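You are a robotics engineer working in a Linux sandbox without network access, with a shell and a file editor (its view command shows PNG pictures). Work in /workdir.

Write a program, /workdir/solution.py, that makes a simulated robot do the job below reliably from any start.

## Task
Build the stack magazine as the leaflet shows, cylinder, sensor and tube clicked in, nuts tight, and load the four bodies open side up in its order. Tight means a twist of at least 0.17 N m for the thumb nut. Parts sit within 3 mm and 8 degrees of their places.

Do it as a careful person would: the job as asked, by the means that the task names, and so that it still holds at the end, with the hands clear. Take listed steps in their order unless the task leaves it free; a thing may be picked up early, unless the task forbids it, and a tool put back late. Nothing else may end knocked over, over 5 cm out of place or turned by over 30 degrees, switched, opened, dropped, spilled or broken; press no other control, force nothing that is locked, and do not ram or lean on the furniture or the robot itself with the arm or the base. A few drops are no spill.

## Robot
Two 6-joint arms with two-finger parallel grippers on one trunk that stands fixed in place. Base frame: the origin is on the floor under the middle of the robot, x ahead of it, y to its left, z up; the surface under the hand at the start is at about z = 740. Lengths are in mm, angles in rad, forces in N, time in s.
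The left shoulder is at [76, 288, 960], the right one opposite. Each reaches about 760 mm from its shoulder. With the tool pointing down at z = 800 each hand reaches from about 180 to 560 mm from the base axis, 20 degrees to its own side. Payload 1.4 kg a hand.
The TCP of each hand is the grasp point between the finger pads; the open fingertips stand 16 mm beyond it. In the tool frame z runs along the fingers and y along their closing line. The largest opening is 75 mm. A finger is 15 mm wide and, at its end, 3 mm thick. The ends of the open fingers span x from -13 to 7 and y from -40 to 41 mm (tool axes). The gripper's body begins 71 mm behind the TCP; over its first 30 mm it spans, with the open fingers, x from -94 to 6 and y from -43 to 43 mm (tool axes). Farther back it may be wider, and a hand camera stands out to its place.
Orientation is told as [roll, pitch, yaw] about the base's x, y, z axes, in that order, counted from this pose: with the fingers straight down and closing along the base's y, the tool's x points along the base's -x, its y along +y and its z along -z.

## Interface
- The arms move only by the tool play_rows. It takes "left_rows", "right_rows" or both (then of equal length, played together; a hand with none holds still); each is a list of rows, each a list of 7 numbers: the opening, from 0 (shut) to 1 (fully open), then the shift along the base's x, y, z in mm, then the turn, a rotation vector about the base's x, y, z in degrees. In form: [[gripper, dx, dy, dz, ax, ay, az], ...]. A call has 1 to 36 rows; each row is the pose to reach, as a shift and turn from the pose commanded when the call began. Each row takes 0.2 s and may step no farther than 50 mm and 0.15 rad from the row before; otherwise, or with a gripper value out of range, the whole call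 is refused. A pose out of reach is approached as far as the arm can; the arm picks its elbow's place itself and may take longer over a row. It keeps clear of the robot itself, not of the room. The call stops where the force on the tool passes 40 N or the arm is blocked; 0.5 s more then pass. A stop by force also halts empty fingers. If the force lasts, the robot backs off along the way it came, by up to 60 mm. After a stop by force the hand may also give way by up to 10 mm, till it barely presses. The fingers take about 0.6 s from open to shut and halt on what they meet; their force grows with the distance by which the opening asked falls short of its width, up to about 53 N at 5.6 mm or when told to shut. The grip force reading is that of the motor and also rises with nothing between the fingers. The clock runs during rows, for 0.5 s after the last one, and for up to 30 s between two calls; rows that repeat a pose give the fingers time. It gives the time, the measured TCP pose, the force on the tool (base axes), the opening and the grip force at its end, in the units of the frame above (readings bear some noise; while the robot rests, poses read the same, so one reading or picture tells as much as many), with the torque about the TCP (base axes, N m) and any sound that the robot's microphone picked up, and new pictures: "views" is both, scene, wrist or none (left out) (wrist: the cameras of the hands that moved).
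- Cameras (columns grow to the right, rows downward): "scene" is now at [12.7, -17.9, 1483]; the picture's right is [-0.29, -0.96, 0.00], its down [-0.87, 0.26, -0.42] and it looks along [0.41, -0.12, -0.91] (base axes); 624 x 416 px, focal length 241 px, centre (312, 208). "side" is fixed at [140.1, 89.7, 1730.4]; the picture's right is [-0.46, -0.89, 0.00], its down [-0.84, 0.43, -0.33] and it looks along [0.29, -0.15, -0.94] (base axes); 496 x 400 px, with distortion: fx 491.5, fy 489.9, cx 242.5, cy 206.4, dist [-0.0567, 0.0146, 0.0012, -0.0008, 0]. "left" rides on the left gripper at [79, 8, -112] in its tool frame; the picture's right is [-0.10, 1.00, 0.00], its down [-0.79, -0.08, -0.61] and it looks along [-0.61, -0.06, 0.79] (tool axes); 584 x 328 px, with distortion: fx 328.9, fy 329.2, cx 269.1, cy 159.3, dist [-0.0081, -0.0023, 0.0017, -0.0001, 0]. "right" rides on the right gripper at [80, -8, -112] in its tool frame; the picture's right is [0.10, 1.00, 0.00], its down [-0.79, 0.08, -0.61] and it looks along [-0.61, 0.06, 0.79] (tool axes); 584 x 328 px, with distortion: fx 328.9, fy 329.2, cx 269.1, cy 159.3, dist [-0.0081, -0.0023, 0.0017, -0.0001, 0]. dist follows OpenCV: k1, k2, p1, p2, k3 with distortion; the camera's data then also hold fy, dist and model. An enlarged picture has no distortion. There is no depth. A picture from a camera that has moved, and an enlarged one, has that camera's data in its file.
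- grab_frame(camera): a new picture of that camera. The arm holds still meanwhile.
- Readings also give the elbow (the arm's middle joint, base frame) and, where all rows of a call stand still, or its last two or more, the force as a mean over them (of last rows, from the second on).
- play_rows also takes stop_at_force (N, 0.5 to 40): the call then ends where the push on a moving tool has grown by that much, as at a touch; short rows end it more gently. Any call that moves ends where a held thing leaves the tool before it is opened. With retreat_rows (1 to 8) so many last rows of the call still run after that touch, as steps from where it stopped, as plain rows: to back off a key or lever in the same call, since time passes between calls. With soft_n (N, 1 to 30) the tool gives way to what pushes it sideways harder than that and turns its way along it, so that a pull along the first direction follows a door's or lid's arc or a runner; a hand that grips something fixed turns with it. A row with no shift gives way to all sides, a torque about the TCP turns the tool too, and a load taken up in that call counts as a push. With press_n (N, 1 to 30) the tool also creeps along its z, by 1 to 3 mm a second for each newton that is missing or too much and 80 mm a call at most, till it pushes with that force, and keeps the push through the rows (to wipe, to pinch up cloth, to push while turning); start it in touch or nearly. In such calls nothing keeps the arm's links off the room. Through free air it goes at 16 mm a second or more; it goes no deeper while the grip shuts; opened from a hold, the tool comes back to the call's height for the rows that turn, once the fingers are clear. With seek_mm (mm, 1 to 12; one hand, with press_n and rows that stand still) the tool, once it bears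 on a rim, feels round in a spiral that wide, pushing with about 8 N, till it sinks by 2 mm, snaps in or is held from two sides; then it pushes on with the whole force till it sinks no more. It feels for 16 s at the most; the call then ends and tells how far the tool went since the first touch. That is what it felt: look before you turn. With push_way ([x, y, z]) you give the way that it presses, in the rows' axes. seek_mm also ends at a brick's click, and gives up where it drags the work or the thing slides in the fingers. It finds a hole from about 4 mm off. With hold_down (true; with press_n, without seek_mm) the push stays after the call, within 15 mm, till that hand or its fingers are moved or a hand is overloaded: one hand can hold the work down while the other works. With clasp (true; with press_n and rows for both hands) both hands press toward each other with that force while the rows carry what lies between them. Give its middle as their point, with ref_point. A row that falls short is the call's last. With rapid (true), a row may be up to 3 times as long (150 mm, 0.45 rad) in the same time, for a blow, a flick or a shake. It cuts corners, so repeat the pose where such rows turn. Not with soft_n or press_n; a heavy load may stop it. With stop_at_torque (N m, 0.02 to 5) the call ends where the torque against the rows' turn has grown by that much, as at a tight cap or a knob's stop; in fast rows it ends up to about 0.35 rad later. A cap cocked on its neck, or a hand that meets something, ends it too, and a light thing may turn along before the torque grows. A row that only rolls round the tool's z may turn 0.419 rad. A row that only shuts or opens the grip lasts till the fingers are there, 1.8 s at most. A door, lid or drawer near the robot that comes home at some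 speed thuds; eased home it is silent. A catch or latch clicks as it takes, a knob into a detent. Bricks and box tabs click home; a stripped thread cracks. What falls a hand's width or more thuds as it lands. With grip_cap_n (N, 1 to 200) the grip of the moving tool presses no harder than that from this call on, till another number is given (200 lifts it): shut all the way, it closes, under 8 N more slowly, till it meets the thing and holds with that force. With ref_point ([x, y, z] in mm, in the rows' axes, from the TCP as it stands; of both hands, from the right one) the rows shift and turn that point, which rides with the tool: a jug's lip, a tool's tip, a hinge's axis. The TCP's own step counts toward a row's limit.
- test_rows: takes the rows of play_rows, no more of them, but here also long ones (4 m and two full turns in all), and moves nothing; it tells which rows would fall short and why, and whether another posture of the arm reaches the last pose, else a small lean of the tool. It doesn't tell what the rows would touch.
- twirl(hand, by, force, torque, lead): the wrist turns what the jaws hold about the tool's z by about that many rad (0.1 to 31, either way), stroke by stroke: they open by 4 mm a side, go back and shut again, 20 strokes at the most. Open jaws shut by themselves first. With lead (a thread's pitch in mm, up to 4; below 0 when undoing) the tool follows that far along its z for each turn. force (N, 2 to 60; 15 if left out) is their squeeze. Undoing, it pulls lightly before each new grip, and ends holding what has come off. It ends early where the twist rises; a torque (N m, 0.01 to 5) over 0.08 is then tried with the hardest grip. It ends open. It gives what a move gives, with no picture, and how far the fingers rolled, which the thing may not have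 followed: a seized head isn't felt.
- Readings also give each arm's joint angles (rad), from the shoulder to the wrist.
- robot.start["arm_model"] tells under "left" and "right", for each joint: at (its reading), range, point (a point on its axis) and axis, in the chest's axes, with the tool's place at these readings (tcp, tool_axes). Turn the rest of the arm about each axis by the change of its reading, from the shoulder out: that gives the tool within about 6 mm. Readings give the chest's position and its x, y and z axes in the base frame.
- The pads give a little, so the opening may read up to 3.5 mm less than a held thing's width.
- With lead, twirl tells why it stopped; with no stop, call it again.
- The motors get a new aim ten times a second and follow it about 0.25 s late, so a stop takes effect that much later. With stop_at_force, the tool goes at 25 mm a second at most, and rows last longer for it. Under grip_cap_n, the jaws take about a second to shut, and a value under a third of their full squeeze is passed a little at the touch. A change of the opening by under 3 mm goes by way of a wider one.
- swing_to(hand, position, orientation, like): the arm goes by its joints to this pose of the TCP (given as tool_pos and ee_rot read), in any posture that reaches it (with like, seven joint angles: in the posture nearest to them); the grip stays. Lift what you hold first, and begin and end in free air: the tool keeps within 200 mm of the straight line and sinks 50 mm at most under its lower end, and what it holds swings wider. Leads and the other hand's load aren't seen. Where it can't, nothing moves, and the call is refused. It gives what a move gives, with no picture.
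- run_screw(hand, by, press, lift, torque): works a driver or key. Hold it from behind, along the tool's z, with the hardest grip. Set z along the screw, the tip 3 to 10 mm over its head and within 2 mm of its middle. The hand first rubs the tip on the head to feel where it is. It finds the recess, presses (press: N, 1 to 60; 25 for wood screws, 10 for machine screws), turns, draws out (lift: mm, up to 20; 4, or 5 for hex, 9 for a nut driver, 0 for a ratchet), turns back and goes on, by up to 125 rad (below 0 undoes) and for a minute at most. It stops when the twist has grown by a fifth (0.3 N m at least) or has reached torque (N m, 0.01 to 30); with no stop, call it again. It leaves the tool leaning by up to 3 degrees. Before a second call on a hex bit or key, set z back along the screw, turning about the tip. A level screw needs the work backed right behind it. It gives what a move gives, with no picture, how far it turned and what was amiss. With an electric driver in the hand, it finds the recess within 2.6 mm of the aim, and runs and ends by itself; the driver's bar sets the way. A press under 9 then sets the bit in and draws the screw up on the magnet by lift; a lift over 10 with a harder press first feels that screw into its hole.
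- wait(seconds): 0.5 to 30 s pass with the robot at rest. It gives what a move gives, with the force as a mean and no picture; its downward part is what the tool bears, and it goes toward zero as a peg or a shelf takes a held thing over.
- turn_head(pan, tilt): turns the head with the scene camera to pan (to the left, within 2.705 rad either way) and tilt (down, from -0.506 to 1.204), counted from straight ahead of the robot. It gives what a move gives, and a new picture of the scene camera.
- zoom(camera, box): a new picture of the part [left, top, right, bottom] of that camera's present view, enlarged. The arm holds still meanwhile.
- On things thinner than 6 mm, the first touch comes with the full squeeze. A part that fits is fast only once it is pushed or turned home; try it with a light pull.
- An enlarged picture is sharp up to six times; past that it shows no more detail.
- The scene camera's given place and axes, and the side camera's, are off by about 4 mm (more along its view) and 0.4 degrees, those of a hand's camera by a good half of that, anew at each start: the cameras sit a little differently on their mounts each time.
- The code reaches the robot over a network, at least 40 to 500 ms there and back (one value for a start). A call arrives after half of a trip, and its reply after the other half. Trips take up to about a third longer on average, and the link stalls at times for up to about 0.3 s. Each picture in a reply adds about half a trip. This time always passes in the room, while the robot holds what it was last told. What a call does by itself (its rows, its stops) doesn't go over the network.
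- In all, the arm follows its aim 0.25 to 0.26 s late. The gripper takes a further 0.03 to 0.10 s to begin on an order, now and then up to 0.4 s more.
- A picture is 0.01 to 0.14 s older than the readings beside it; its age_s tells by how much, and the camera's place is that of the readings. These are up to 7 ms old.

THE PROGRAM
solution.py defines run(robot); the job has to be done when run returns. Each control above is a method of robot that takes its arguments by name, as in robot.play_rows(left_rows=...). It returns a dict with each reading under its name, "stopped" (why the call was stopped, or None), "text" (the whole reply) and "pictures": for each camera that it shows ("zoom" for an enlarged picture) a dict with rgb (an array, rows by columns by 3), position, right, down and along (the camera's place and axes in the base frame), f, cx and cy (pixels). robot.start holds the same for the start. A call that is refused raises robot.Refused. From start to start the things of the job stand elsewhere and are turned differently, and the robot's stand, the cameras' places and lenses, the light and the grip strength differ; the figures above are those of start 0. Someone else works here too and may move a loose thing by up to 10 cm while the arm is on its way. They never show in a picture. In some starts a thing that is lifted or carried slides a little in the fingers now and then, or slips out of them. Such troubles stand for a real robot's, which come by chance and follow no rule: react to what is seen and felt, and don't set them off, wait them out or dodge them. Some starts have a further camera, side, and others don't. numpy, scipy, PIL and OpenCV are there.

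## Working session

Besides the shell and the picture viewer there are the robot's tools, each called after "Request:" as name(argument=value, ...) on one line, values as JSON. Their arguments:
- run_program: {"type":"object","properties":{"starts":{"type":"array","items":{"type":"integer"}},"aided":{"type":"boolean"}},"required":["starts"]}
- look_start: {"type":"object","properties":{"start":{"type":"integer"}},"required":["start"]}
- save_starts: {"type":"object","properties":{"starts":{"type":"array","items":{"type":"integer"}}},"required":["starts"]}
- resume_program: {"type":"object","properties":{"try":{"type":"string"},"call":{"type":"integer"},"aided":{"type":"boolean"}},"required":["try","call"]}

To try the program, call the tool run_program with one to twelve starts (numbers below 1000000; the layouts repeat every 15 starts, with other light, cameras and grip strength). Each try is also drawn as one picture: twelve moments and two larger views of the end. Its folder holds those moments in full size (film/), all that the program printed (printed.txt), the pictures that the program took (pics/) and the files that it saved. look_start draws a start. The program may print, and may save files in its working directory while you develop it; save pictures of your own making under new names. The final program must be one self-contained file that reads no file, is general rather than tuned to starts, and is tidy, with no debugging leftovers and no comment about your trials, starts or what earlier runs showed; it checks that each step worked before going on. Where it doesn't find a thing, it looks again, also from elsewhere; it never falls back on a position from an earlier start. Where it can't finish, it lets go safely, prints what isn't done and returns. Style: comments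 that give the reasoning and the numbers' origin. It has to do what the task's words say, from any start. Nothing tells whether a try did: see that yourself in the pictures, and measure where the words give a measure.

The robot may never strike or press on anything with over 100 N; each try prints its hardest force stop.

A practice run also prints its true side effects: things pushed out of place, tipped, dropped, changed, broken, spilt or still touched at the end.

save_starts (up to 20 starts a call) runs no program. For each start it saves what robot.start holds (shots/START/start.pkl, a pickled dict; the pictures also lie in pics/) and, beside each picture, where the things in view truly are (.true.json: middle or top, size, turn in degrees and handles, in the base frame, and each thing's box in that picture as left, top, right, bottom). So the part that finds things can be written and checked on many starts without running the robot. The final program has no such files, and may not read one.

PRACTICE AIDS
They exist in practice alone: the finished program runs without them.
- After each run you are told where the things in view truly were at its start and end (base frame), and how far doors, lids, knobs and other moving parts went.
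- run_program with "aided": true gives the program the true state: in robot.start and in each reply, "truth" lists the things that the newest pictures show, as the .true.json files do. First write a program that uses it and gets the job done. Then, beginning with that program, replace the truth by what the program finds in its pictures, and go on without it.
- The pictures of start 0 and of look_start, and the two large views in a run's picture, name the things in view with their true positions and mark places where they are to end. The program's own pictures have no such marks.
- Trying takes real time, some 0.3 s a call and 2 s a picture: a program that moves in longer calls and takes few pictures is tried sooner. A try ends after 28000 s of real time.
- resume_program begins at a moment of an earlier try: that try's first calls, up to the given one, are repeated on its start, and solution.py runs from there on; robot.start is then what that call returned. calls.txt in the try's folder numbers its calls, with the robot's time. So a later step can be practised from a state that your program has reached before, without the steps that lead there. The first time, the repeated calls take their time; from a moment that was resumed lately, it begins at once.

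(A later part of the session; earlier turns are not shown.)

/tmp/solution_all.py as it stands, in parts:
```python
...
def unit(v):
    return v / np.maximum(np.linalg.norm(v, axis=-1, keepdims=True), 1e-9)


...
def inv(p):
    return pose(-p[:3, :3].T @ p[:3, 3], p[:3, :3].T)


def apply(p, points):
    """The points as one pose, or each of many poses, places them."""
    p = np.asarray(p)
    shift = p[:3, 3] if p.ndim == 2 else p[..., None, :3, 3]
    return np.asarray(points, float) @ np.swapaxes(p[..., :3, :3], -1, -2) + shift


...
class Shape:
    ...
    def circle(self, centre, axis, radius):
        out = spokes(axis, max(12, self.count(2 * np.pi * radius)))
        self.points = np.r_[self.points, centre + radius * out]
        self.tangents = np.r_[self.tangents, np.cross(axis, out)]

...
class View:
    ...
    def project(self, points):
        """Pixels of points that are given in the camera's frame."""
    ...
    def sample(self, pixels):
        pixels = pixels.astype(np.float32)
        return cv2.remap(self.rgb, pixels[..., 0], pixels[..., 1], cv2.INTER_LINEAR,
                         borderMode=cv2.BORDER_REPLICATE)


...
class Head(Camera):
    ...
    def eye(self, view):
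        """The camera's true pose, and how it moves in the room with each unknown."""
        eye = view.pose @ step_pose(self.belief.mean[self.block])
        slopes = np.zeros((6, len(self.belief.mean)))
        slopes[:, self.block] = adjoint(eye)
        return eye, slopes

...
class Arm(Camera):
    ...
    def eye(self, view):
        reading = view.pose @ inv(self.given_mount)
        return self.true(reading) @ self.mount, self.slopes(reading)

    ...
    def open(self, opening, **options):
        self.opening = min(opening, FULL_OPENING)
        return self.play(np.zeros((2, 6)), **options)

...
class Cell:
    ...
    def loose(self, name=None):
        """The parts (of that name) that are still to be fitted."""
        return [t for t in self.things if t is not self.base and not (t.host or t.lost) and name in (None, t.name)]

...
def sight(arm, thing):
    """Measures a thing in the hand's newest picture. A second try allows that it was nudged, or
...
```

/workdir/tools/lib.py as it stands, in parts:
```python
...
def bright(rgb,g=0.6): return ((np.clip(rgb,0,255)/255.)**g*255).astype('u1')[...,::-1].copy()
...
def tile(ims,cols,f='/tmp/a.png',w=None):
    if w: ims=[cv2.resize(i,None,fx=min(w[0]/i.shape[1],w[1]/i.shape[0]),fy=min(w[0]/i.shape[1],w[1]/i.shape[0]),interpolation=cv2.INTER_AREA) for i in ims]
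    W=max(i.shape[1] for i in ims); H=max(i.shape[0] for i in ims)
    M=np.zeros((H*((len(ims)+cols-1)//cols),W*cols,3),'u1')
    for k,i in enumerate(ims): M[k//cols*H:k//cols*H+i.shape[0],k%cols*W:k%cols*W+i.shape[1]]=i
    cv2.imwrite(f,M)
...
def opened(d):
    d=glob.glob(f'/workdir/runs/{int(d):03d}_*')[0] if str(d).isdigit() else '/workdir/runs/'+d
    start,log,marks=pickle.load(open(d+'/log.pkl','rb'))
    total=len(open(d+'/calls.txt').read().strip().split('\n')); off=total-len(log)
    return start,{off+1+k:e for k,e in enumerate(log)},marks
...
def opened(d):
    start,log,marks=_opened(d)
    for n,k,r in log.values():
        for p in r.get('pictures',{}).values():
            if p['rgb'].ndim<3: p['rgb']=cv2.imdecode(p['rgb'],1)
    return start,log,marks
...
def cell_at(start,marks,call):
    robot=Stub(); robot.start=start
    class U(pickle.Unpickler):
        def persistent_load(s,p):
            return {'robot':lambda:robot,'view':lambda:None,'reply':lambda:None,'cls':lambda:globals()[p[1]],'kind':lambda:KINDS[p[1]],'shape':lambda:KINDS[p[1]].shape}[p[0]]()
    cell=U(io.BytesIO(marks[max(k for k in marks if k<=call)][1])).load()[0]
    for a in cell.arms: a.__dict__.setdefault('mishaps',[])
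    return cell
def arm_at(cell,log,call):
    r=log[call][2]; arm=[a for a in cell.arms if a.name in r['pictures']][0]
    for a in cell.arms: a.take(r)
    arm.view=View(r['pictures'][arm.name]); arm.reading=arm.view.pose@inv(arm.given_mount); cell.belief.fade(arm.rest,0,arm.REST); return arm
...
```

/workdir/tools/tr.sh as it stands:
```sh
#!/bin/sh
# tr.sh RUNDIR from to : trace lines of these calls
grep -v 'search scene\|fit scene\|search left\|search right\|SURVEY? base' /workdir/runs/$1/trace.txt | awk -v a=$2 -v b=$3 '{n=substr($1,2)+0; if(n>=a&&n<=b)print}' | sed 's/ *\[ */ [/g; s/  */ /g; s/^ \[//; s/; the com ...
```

View /tmp/a.png

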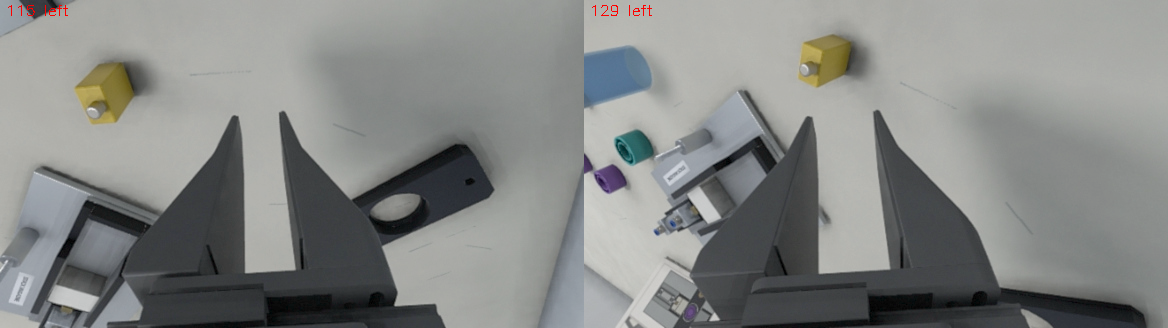

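```bash
cd /workdir; export OMP_NUM_THREADS=1; tools/tr.sh 039_start64 128 175 150; echo; tools/tr.sh 039_start68 244 270 150; cat src/40_vision.py | sed -n 1,221p
```

```text
129 364s] held bridge d1 sup 0.84 [-0.5 -0. 0.3] [-0.1 0.2 0.1] w 55.7
132 377s] lined in 3 [0.1 0. -1.2] [-0. 0.1 -0.2]
134 383s] at [0.5 0.4 -0.6] [0. -0.1 -0.1] F [2.8, -0.9, 6.5]
135 387s] eased [1.0, -0.4, 5.1]
137 390s] seated [-0.4 0.1 -0.7] [-0.6 -0.1 -0.2] 0.95 TRUE [442.0, 125.0] z [778.0, 792.0] yaw 92.0 tilt 0
137 390s] ===== nut:l lean 0/0 w22 cost 0.3 from [392. 270.] to [503. 126.] 172
140 398s] took nut in 3 w 20.8 gf 53.1
142 402s] held nut d1 sup 0.29 [-0.8 0. -0.5] [-0. -0.4 -0. ] w 20.8
142 402s] held nut d5 sup 0.18 [-9.9 2.8 1.7] [-1.6 1.3 -0.1] w 20.8
142 402s] !!!!! TROUBLE the nut doesn't lie in the fingers as it should < run work fill insert check_grip
143 404s] set aside nut
160 432s] inspect nut [564.5 177.7 740. ] yaw 7.8 tilt 0.0 TRUE [566.0, 180.0] z [740.0, 752.0] yaw -96.0 tilt 0
160 432s] ===== nut:l lean 0/0 w22 cost 0.3 from [451. 307.] to [503. 127.] 152
164 446s] took nut in 4 w 20.4 gf 52.8
167 453s] held nut d1 sup 0.73 [-0.3 0.1 0.1] [-0.1 -0.1 -0. ] w 20.4
172 475s] lined in 5 [0.7 -0.3 -0.5] [0.1 0. 0. ]
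174 480s] at [-0.2 -0.2 1.4] [0.3 -0.1 0.2] F [4.9, -0.9, 8.3]
175 483s] eased [-0.2, -0.9, 2.6]
175 483s] nut arm left [27, 0]

246 785s] fit right nut sup 0.58 innov [-0.3 0.1 -0.6] [-0.1 -0.1 -0. ]
248 794s] nut h 54.05 rows 23 twist -0.09 stopped in row 22 (right hand)
251 804s] fit right nut sup 0.59 innov [-0.4 0.1 -0.5] [-0.1 -0.1 -0. ]
253 809s] nut h 53.59 rows 13 twist 0.03 
255 812s] fit right nut sup 0.57 innov [-0.3 0.1 0. ] [-0.1 -0.1 -0. ]
257 819s] nut h 53.62 rows 23 twist -0.11 stopped in row 17 (right hand)
259 827s] fit right nut sup 0.53 innov [-0.2 0.1 -0.5] [-0.1 -0.1 -0. ]
261 832s] nut h 53.15 rows 13 twist 0.3 
265 838s] nut h 53.37 rows 23 twist -0.18 stopped in row 3 (right hand):
269 848s] nut h 53.15 rows 13 twist 0.47 


# ---------------------------------------------------------------------------
# Vision: fit a shape's edges to a picture.
# ---------------------------------------------------------------------------

class View:
    """A picture with its lens, and the camera's place as the robot reads it."""

    def __init__(self, picture):
        self.rgb = np.asarray(picture["rgb"], np.float32)
        self.size = np.array(self.rgb.shape[1::-1])
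        self.f = np.array([picture["f"], picture.get("fy", picture["f"])], float)
        self.centre = np.array([picture["cx"], picture["cy"]]) - 0.5  # pixel 0 spans 0 to 1
        self.dist = np.array(picture.get("dist", np.zeros(5)), float)
        axes = np.c_[picture["right"], picture["down"], picture["along"]]
        self.pose = pose(picture["position"], Rotation.from_matrix(axes).as_matrix())

    def project(self, points):
        """Pixels of points that are given in the camera's frame."""
        xy = points[..., :2] / np.maximum(points[..., 2:], 1.0)
        if self.dist.any():
            k1, k2, p1, p2, _ = self.dist
            x, y = xy[..., 0], xy[..., 1]
            r2 = np.minimum(x * x + y * y, 2.0)  # the polynomial folds back far outside the picture
            gain = 1 + r2 * (k1 + k2 * r2)
            xy = np.stack([x * gain + 2 * p1 * x * y + p2 * (r2 + 2 * x * x),
                           y * gain + 2 * p2 * x * y + p1 * (r2 + 2 * y * y)], -1)
        return xy * self.f + self.centre

    def rays(self, pixels):
        """The directions in which pixels look, but for the slight distortion."""
        return unit(np.insert((pixels - self.centre) / self.f, 2, 1.0, -1))

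    def inside(self, pixels, margin=0.0):
        return ((pixels >= margin) & (pixels <= self.size - 1 - margin)).all(-1)

    def sample(self, pixels):
        pixels = pixels.astype(np.float32)
        return cv2.remap(self.rgb, pixels[..., 0], pixels[..., 1], cv2.INTER_LINEAR,
                         borderMode=cv2.BORDER_REPLICATE)


class Probes:
    """The edge points of a shape that a view should show, and what lies to either side of each."""

    def __init__(self, view, shape, place, others=(), reach=0.0):
        self.view = view
        local, tangents = shape.edges(inv(place)[:3, 3])
        points = apply(place, local)
        pixels = view.project(points)
        index = np.flatnonzero(view.inside(pixels, 3) & (points[:, 2] > 30))
        points, pixels, tangents = points[index], pixels[index], tangents[index] @ place[:3, :3].T
        along = view.project(points + 0.1 * tangents) - pixels
        scale = view.f[0] / points[:, 2]  # pixels to the mm
        stretch = np.linalg.norm(along, axis=1) / (0.1 * scale)
        normals = unit(along)[:, ::-1] * [1, -1]
        # Rays 1.2 pixels (0.25 mm at least) to either side tell which materials meet at the edge.
        aside = np.c_[normals, np.zeros(len(index))] * np.maximum(0.25, 1.2 / scale)[:, None]
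        rays = unit(np.concatenate([points, points - aside, points + aside]))
        depth, faces, stuff = (a.reshape(3, len(index), *a.shape[1:])
                               for a in cast(others if shape.clear else [(shape, place), *others], rays))
        distance = np.linalg.norm(points, axis=1)
        keep = (depth[0] > distance - 0.3) & (stretch > 0.3)
        keep &= (depth[1:] > distance - 4 - 3 / scale).all(0)
        same = stuff[1] == stuff[2]
        crease = same & ((faces[1] * faces[2]).sum(1) < 0.8) & ~np.isin(stuff[1], (TABLE, BLACK, FINGER))
        contrast = PALETTE[stuff[2]] - PALETTE[stuff[1]]
        strength = np.linalg.norm(contrast, axis=1)
        signed = strength > np.where((stuff[1:] == METAL).any(0), 0.7, 0.25)
        dim = np.isin(stuff[1:], (BLACK, FINGER)).all(0)
        # Creases are rounded and metal has highlights, so outlines of known contrast count most.
        # Where a wall meets a floor, its shadow smears the edge.
        weight = np.where(signed, 1.0, np.where(same, 0.25, 0.35))
        corner = ~same & (depth[1:] < distance + 1.5 + 3 / scale).all(0)
        weight *= np.where(corner & ((faces[1] * faces[2]).sum(1) < 0.8), 0.4, 1.0)
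        if shape.clear:
            covered = shape.solids[0].hit(inv(place)[:3, 3], rays @ place[:3, :3])[0].reshape(3, -1) < np.inf
            keep &= (covered[1] != covered[2]) & same
            signed, weight = np.ones_like(keep), np.ones(len(keep))
            contrast = np.outer(np.where(covered[2], 1, -1), (-1, 0, 1))
        else:
            keep &= (~same | crease) & ~dim
        if others:
            # The outline of a thing in front (a finger, mostly) would be taken for the edge.
            wide = np.c_[normals, np.zeros(len(index))] * np.maximum(0.8, min(reach, 6) / scale)[:, None]
            front = cast(others, unit(np.concatenate([points - wide, points + wide])))[0]
            keep &= front.reshape(2, -1).min(0) > distance - 8
        self.local = local[index[keep]]
        self.pixels, self.normals, self.scale = pixels[keep], normals[keep], scale[keep]
        # A clear wall makes light ground darker and dark ground lighter, but both a little bluer.
        self.signed, self.contrast = signed[keep], unit(contrast[keep]) * (4 if shape.clear else 1)
        self.weight = (weight * np.minimum(1.0, stretch))[keep]

    def __len__(self):
        return len(self.local)

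    def extend(self, more, offset):
        """Takes in the probes of another shape, which has the pose offset in this one's frame."""
        more.local = apply(offset, more.local)
        for name in ("local", "pixels", "normals", "scale", "signed", "contrast", "weight"):
            setattr(self, name, np.concatenate([getattr(self, name), getattr(more, name)]))

    def respond(self, reach, blur=1.0):
        """The edge's strength (grey levels a pixel) at each whole offset along the normals."""
        pad = int(3 * blur + 1)
        offsets = np.arange(-reach - pad, reach + pad + 1.0)
        pixels = self.pixels[:, None] + offsets[:, None] * self.normals[:, None]
        along = (self.normals[:, ::-1] * [1, -1])[:, None]
        profile = sum(self.view.sample(pixels + k * along) for k in (-1.2, 0, 1.2)) / 3
        slope = ndimage.gaussian_filter1d(profile, blur, axis=1, order=1)[:, pad:-pad]
        size = np.linalg.norm(slope, axis=2)
        expected = np.einsum("nkc,nc->nk", slope, self.contrast)
        return np.where(self.signed[:, None], np.clip(expected, 0, size), size)

    def scan(self, reach):
        """Finds each probe's candidate edges, to a fraction of a pixel."""
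        s = self.respond(reach)
        left, mid, right = s[:, :-2], s[:, 1:-1], s[:, 2:]
        peak = (mid > left) & (mid >= right) & (mid > 2.5)  # about three times the grain
        fraction = 0.5 * (left - right) / np.minimum(left - 2 * mid + right, -1e-6)
        self.offsets = np.arange(1.0 - reach, reach) + np.where(peak, fraction, 0)
        self.peaks = np.where(peak, mid, 0)

    def misses(self, pixels, width):
        """How far the best edge lies from these pixels along the normals, and its strength."""
        gaps = self.offsets - ((pixels - self.pixels) * self.normals).sum(1)[:, None]
        best = (self.peaks ** 0.7 * np.exp(-0.5 * (gaps / np.reshape(width, (-1, 1))) ** 2)).argmax(1)
        rows = np.arange(len(best))
        return gaps[rows, best], self.peaks[rows, best]

    def slopes(self, place):
        """How each probe moves along its normal with a small step of the shape in its own frame."""
        points = apply(place, self.local)
        n = self.normals * self.view.f
        push = np.c_[n, -(n * points[:, :2]).sum(1) / points[:, 2]] / points[:, 2:]
        push = push @ place[:3, :3]
        return np.c_[push, np.cross(self.local, push)]


def best_shift(view, probes, reach):
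    """The shift in the picture, up to reach pixels, that lays the probes on the most edges."""
    stride = max(1.5, reach / 22)
    smooth = cv2.GaussianBlur(view.rgb, (0, 0), 0.8 * stride)
    slope = np.stack([cv2.Sobel(smooth, -1, 1, 0), cv2.Sobel(smooth, -1, 0, 1)], -1) * stride / 8
    steps = np.arange(-round(reach / stride), round(reach / stride) + 1) * stride
    shifts = np.stack(np.meshgrid(steps, steps), -1).reshape(-1, 2)
    score = np.zeros(len(shifts))
    chosen = np.arange(0, len(probes), max(1, len(probes) // 250))
    for k in chosen:
        at = np.rint(probes.pixels[k] + shifts).astype(int)
        seen = view.inside(at)
        across = slope[at[seen, 1], at[seen, 0]] @ probes.normals[k]
        s = across @ probes.contrast[k] if probes.signed[k] else np.linalg.norm(across, axis=1)
        score[seen] += probes.weight[k] * np.tanh(s / 20)  # a strong edge counts no more than a fair one
    return shifts[score.argmax()], score.max() / probes.weight[chosen].sum()


class Fit:
    """A shape's pose in the camera's frame, fitted to a view.

    guess and cov are the prior: a pose, and the covariance of a small step in the shape's frame.
    joined lists shapes that are fast to it and their poses in its frame; others(place) lists what
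    else is in sight. support is the share of the edges that was found.
    """

    def __init__(self, view, shape, guess, cov, others=lambda place: [], joined=()):
        self.view, self.shape, self.guess, self.others, self.joined = view, shape, guess, others, joined
        self.prior = np.linalg.inv(cov)
        self.place, self.information, self.support = guess, np.zeros((6, 6)), 0.0

    def probes(self, place, reach=0.0):
        items = [(shape, place @ offset) for shape, offset in self.joined]
        probes = Probes(self.view, self.shape, place, items + self.others(place), reach)
        for k, (_, offset) in enumerate(self.joined):
            rest = [(self.shape, place), *items[:k], *items[k + 1:], *self.others(place)]
            probes.extend(Probes(self.view, *items[k], rest, reach), offset)
        return probes

    def solve(self, slopes, gaps, weights):
        offset = pose_step(inv(self.guess) @ self.place)
        self.information = slopes.T @ (slopes * weights[:, None])
        step = np.linalg.solve(self.information + self.prior,
                               slopes.T @ (gaps * weights) - self.prior @ offset)
        self.place = self.place @ step_pose(step)

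    def search(self, reach, turns=((0, 0, 0),)):
        """Moves the shape as far as reach pixels across the view, and by one of these turns, to its best match."""
        starts = [self.guess @ pose(axes=rot(turn)) for turn in turns]
        found = [(*best_shift(self.view, probes, reach), probes, start)
                 for probes, start in zip(map(self.probes, starts), starts) if len(probes) >= 8]
        if found:
            shift, _, probes, self.place = max(found, key=lambda match: match[1])
            for _ in range(2):
                moved = self.view.project(apply(self.place, probes.local)) - probes.pixels
                self.solve(probes.slopes(self.place), ((shift - moved) * probes.normals).sum(1),
                           np.full(len(probes), 4.0 / len(probes)))
        return self

    def refine(self, widths):
        """Draws the shape onto the edges that lie within each of these widths (mm) in turn."""
        for width in widths:
            probes = self.probes(self.place, 4)
            if len(probes) < 8:
                self.support = 0.0
                break
            probes.scan(int(min(40, 2.5 * width * np.median(probes.scale) + 3)))
            band = np.maximum(width * probes.scale, 0.8)
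            # An edge is good to about 0.3 pixels, the model to 0.15 mm; six neighbours share their errors.
            variance = 6 * (0.3 ** 2 + (max(0.15, 0.3 * width) * probes.scale) ** 2)
            for _ in range(3):
                gaps, strength = probes.misses(self.view.project(apply(self.place, probes.local)), band)
                trust = strength / (strength + 6) / (1 + (gaps / (0.7 * band)) ** 2) ** 2
                self.solve(probes.slopes(self.place), gaps, probes.weight * trust / variance)
            found = (strength > 0) & (np.abs(gaps) < np.maximum(0.6 * probes.scale, 1.0))
            self.support = float(np.average(found, weights=probes.weight ** 2))
        return self

    @property
    def cov(self):
        return np.linalg.inv(self.information + self.prior)
```

```bash
cd /workdir; export OMP_NUM_THREADS=1; cat > /tmp/t.py <<'E'
exec(open('/workdir/tools/lib.py').read())
ims=[]
for run,call,mk in (('039_start65',115,112),('039_start65',129,128),('039_start65',143,142)):
    start,log,marks=opened(run); cell=cell_at(start,marks,mk); arm=arm_at(cell,log,call); sensor=cell.loose('sensor')[0]
    sight(arm,sensor)
    place = inv(arm.eye(arm.view)[0]) @ sensor.place
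    side = np.sign(inv(place)[1, 3])
    patches = [[(x, 8 * side, middle + z) for x in (-3, 0, 3) for z in (-3, 0, 3)] for middle in (23, 9)]
    px=arm.view.project(apply(place, patches)); m=np.median(arm.view.sample(px), 1)
    r, g, b = np.log(m + 8).T
    print(call,m,(b-g),(r-b),(r-g),unit(inv(place)[:3,3]))
    c=px.mean((0,1)).astype(int); im=cv2.resize(bright(arm.view.rgb[max(c[1]-40,0):c[1]+40,max(c[0]-40,0):c[0]+40]),None,fx=4,fy=4)
    for p in px.reshape(-1,2): cv2.circle(im,tuple(((p-np.maximum(c-40,0)+.5)*4).astype(int)),1,(0,0,255),-1)
    ims.append(im)
start,log,marks=opened('039_start64')
for c in (142,167): ims.append(bright(list(log[c][2]['pictures'].values())[0]['rgb'],0.8))
tile(ims,3)
E
python3 /tmp/t.py
```

```text
115 [[98.88 85.37 30.9 ]
 [77.06 64.06 12.06]] [-0.88 -1.28] [1.01 1.44] [0.14 0.17] [-0.34  0.44  0.83]
129 [[101.32  87.69  30.98]
 [ 80.07  66.18  14.22]] [-0.9  -1.21] [1.03 1.38] [0.13 0.17] [-0.34  0.45  0.83]
143 [[108.45  93.06  28.45]
 [ 86.55  73.59  15.2 ]] [-1.02 -1.26] [1.16 1.41] [0.14 0.15] [-0.44  0.58  0.69]
```

View /tmp/a.png

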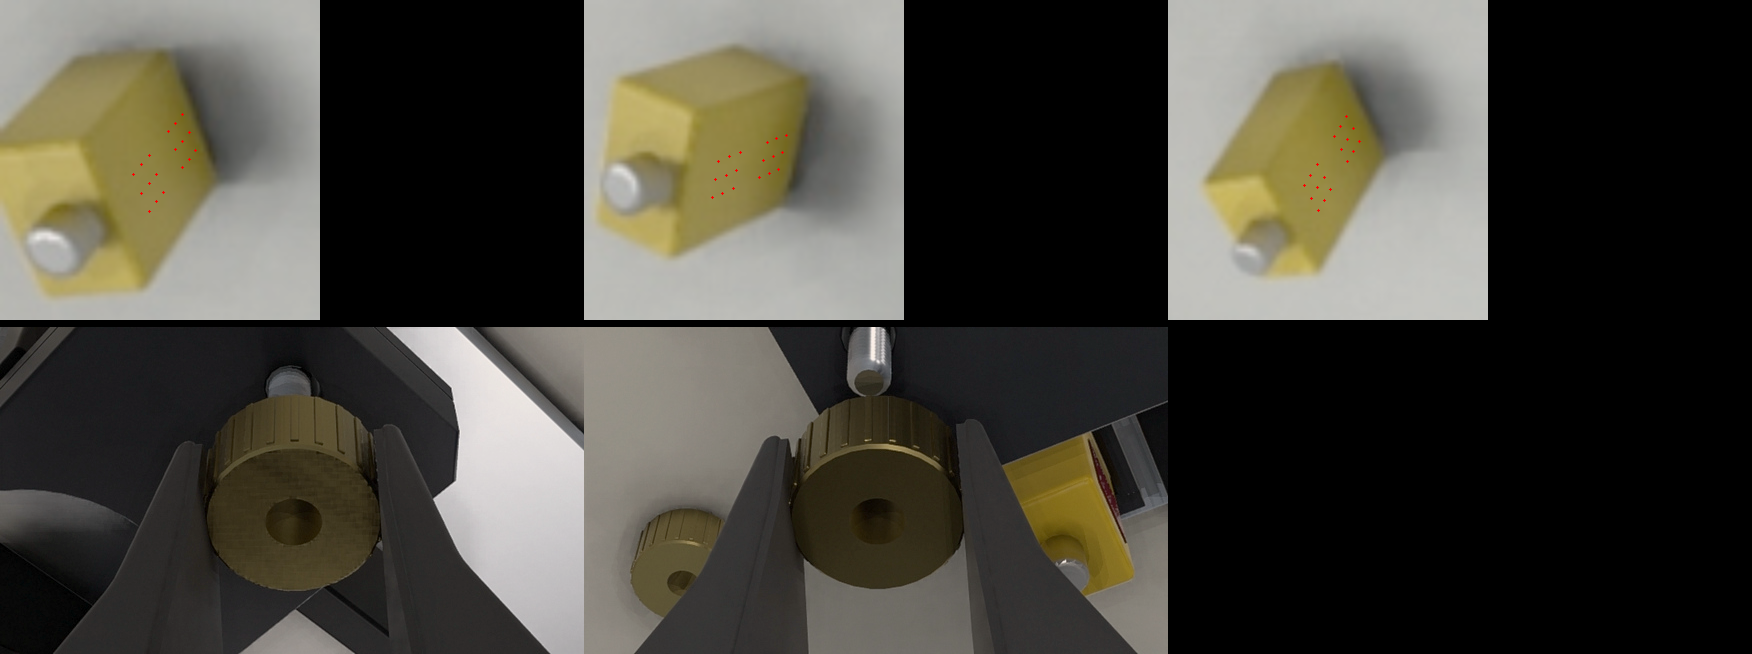

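```bash
cd /workdir; export OMP_NUM_THREADS=1; sed -n 1,60p src/50_arm.py; sed -n 76,126p src/50_arm.py; cat > /tmp/t.py <<'E'
exec(open('/workdir/tools/lib.py').read())
import re
for s in range(58,70):
    run=f'039_start{s}'; L=[l for l in open(f'runs/{run}/trace.txt') if ' window' in l and 'TROUBLE' not in l]
    if not L: continue
    call=int(L[0][1:].split()[0])
    start,log,marks=opened(run); cell=cell_at(start,marks,call); arm=arm_at(cell,log,call); sensor=cell.loose('sensor')[0]
    place = inv(arm.eye(arm.view)[0]) @ sensor.place
    side = np.sign(inv(place)[1, 3])
    patches = [[(x, 8 * side, middle + z) for x in (-3, 0, 3) for z in (-3, 0, 3)] for middle in (23, 9)]
    px=arm.view.project(apply(place, patches)); m=np.median(arm.view.sample(px), 1)
    r, g, b = np.log(m + 8).T
    print(s,side,m.round().tolist(),(b-g),(r-b),(r-g))
E
python3 /tmp/t.py
```

```text
# ---------------------------------------------------------------------------
# The arm's kinematics. The lengths come from robot.start["arm_model"].
# ---------------------------------------------------------------------------

HANDS = ("left", "right")
SHOULDERS = {"left": np.array([60.0, 300.0, 960.0]), "right": np.array([60.0, -300.0, 960.0])}
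# Here the hands hide next to none of the table from the head, and keep off the wall on the left.
PARKS = {"left": pose((265, 320, 980), DOWN), "right": pose((225, -420, 980), rot(-35 * DEG * EZ) @ DOWN)}
UPPER_ARM, FOREARM, WRIST_LINK, SHOULDER_OUT = 264.0, 252.25, 74.0, 20.0
FOREARM_BEND = 0.2402  # the forearm's line against its joint's zero
WRIST_IN_TOOL = np.array([-44.0, 0.0, -166.3])  # where the last two axes cross
# Swing, shoulder, elbow, pitch, sway, roll. The elbow's lower end is where the arm is stretched.
JOINT_LOW = np.array([-2.5, -1.536, FOREARM_BEND, -1.536, -1.536, -2.059])
JOINT_HIGH = np.array([2.5, 2.059, 3.054, 1.536, 1.536, 2.059])


def posture(hand, tools):
    """Joint angles, points on the joints' axes and those axes, for one tool pose or many."""
    tools = np.asarray(tools)
    x, z = tools[..., :3, 0], tools[..., :3, 2]
    wrist = tools[..., :3, 3] + tools[..., :3, :3] @ WRIST_IN_TOOL
    foot = np.broadcast_to(SHOULDERS[hand], wrist.shape)
    out = unit((wrist - foot) * [1, 1, 0])
    across = np.cross(EZ, out)
    sway = np.arcsin(np.clip((z * across).sum(-1), -1, 1))
    link = unit(z - across * np.sin(sway)[..., None])
    sway_axis = np.cross(across, link)
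    roll = np.arctan2((np.cross(sway_axis, x) * z).sum(-1), (sway_axis * x).sum(-1))
    shoulder, pitch_point = foot + SHOULDER_OUT * out, wrist - WRIST_LINK * link
    far, high = ((pitch_point - shoulder) * out).sum(-1), (pitch_point - shoulder)[..., 2]
    cos = (far ** 2 + high ** 2 - UPPER_ARM ** 2 - FOREARM ** 2) / (2 * UPPER_ARM * FOREARM)
    bend = np.arccos(np.clip(cos, -1, 1))
    lift = np.arctan2(far, high) - np.arctan2(FOREARM * np.sin(bend), UPPER_ARM + FOREARM * np.cos(bend))
    elbow = shoulder + UPPER_ARM * (np.sin(lift)[..., None] * out + np.cos(lift)[..., None] * EZ)
    pitch = wrap(np.arctan2((link * out).sum(-1), link[..., 2]) - lift - bend - FOREARM_BEND)
    angles = np.stack([np.arctan2(out[..., 1], out[..., 0]), lift,
                       bend + FOREARM_BEND - np.maximum(cos - 1, 0), pitch, sway, roll], -1)
    points = np.stack([foot, shoulder, elbow, pitch_point, wrist, wrist], -2)
    axes = np.stack([np.broadcast_to(EZ, out.shape), across, across, across, sway_axis, z], -2)
    return angles, points, axes


def tool_at(hand, angles):
    """The tool's pose at these joint angles, for one set of them or many."""
    swing, lift, elbow, pitch, sway, roll = np.moveaxis(angles, -1, 0)[..., None]
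    out = np.cos(swing) * EX + np.sin(swing) * EY
    upper, fore, link = (np.sin(angle) * out + np.cos(angle) * EZ
                         for angle in (lift, lift + elbow - FOREARM_BEND, lift + elbow + pitch))
    across = np.cross(EZ, out)
    z, sway_axis = np.cos(sway) * link + np.sin(sway) * across, np.cross(across, link)
    x = np.cos(roll) * sway_axis + np.sin(roll) * np.cross(z, sway_axis)
    wrist = SHOULDERS[hand] + SHOULDER_OUT * out + UPPER_ARM * upper + FOREARM * fore + WRIST_LINK * link
    tools = np.tile(np.eye(4), (*wrist.shape[:-1], 1, 1))
    tools[..., :3, :3] = np.stack([x, np.cross(z, x), z], -1)
    tools[..., :3, 3] = wrist - tools[..., :3, :3] @ WRIST_IN_TOOL
    return tools




# ---------------------------------------------------------------------------
# The hand, in the tool's frame.
# ---------------------------------------------------------------------------

FULL_OPENING = 75.0
# A finger's cross sections, fitted to its outline in the hand's pictures: z, the x of its far
# edge, and its thickness. The edge on the camera's side is straight.
FINGER_SECTIONS = ((15.4, -4.7, 2.7), (6.7, -13.5, 4.35), (-10.8, -25.5, 7.35),
                   (-47.5, -54.8, 22.7), (-52.0, -75.0, 28.0))
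FINGER_EDGE = 5.9


def hand_shape(opening):
    s = Shape(1.5)
    s.box((-104, 3), (-70, 70), (-85, -59), "finger")
    s.points, s.tangents = s.points[:0], s.tangents[:0]  # the palm only hides things
    for way in (-1, 1):
        pad = way * opening / 2
        rings = [np.array([(FINGER_EDGE, pad, z), (x, pad, z), (x, pad + way * thick, z),
                           (FINGER_EDGE, pad + way * thick, z)]) for z, x, thick in FINGER_SECTIONS]
        for lower, upper in zip(rings, rings[1:]):
            s.loft(lower, upper, "finger")
    return s


def hand_points(opening):
    """Points that hem in the hand: on the fingertips, on the fingers' roots, and on the rest."""
    def fingers(heights, spacing):
        points = []
        for z in heights:
            far = np.interp(-z, (-16, -7, 11, 44, 58), (-7, -15, -28, -60, -104))
            thick = np.interp(-z, (-16, -7, 11, 52), (3, 4.4, 7.4, 28))
            points += itertools.product(np.linspace(far, 7, int((7 - far) / spacing) + 2),
                                        np.outer((-1, 1), (opening / 2, opening / 2 + thick)).flat, [z])
        return np.array(points)

    palm = list(itertools.product(np.linspace(-104, 8, 7), np.linspace(-68, 68, 8), [-58]))
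    camera = list(itertools.product((70, 86, 102), (-24, 0, 24), (-102, -130)))
    wrist = [(-44, 0, z) + radius * spokes(EZ, 20) for z, radius in ((-145, 60), (-160, 85), (-230, 85))]
    return fingers(range(16, -12, -3), 4), fingers(range(-17, -53, -7), 8), np.vstack([palm, camera, *wrist])


def trunk_room(hand, tools):
    """How far the hand's corners are from where the robot would refuse to go: from the plate that
    it stands on, the arm's own foot and the head's mast. The sizes were felt out with test_rows."""
    corners = [(0, -40, 10), (0, 40, 10), *itertools.product((-95, 0), (-45, 45), [-70]), (95, 0, -115), WRIST_IN_TOOL]
    x, y, z = np.moveaxis(apply(tools, corners), -1, 0)
    foot = np.hypot(x - SHOULDERS[hand][0], y - SHOULDERS[hand][1])
    return np.minimum(np.maximum(x - 190, z - 910), np.minimum(foot - 75, np.hypot(x, y) - 100)).min(-1)
58 1.0 [[78.0, 69.0, 26.0], [63.0, 55.0, 19.0]] [-0.82 -0.87] [0.93 0.98] [0.11 0.11]
59 1.0 [[149.0, 123.0, 30.0], [127.0, 105.0, 25.0]] [-1.23 -1.24] [1.41 1.43] [0.18 0.18]
60 1.0 [[103.0, 90.0, 40.0], [82.0, 72.0, 26.0]] [-0.71 -0.84] [0.84 0.97] [0.12 0.13]
61 1.0 [[95.0, 83.0, 22.0], [83.0, 72.0, 18.0]] [-1.1  -1.11] [1.22 1.24] [0.12 0.13]
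62 -1.0 [[72.0, 40.0, 39.0], [99.0, 87.0, 31.0]] [-0.02 -0.89] [0.53 1.02] [0.51 0.13]
63 -1.0 [[89.0, 53.0, 50.0], [119.0, 96.0, 37.0]] [-0.06 -0.85] [0.52 1.05] [0.46 0.2 ]
64 1.0 [[103.0, 83.0, 17.0], [90.0, 72.0, 14.0]] [-1.28 -1.28] [1.48 1.49] [0.21 0.21]
65 1.0 [[108.0, 93.0, 28.0], [86.0, 73.0, 15.0]] [-1.03 -1.28] [1.17 1.43] [0.14 0.15]
67 -1.0 [[60.0, 25.0, 24.0], [92.0, 75.0, 17.0]] [-0.03 -1.21] [0.76 1.4 ] [0.73 0.18]
68 1.0 [[102.0, 88.0, 23.0], [86.0, 74.0, 15.0]] [-1.14 -1.25] [1.27 1.38] [0.14 0.14]
69 -1.0 [[79.0, 34.0, 35.0], [118.0, 106.0, 26.0]] [ 0.03 -1.2 ] [0.7 1.3] [0.73 0.1 ]
```

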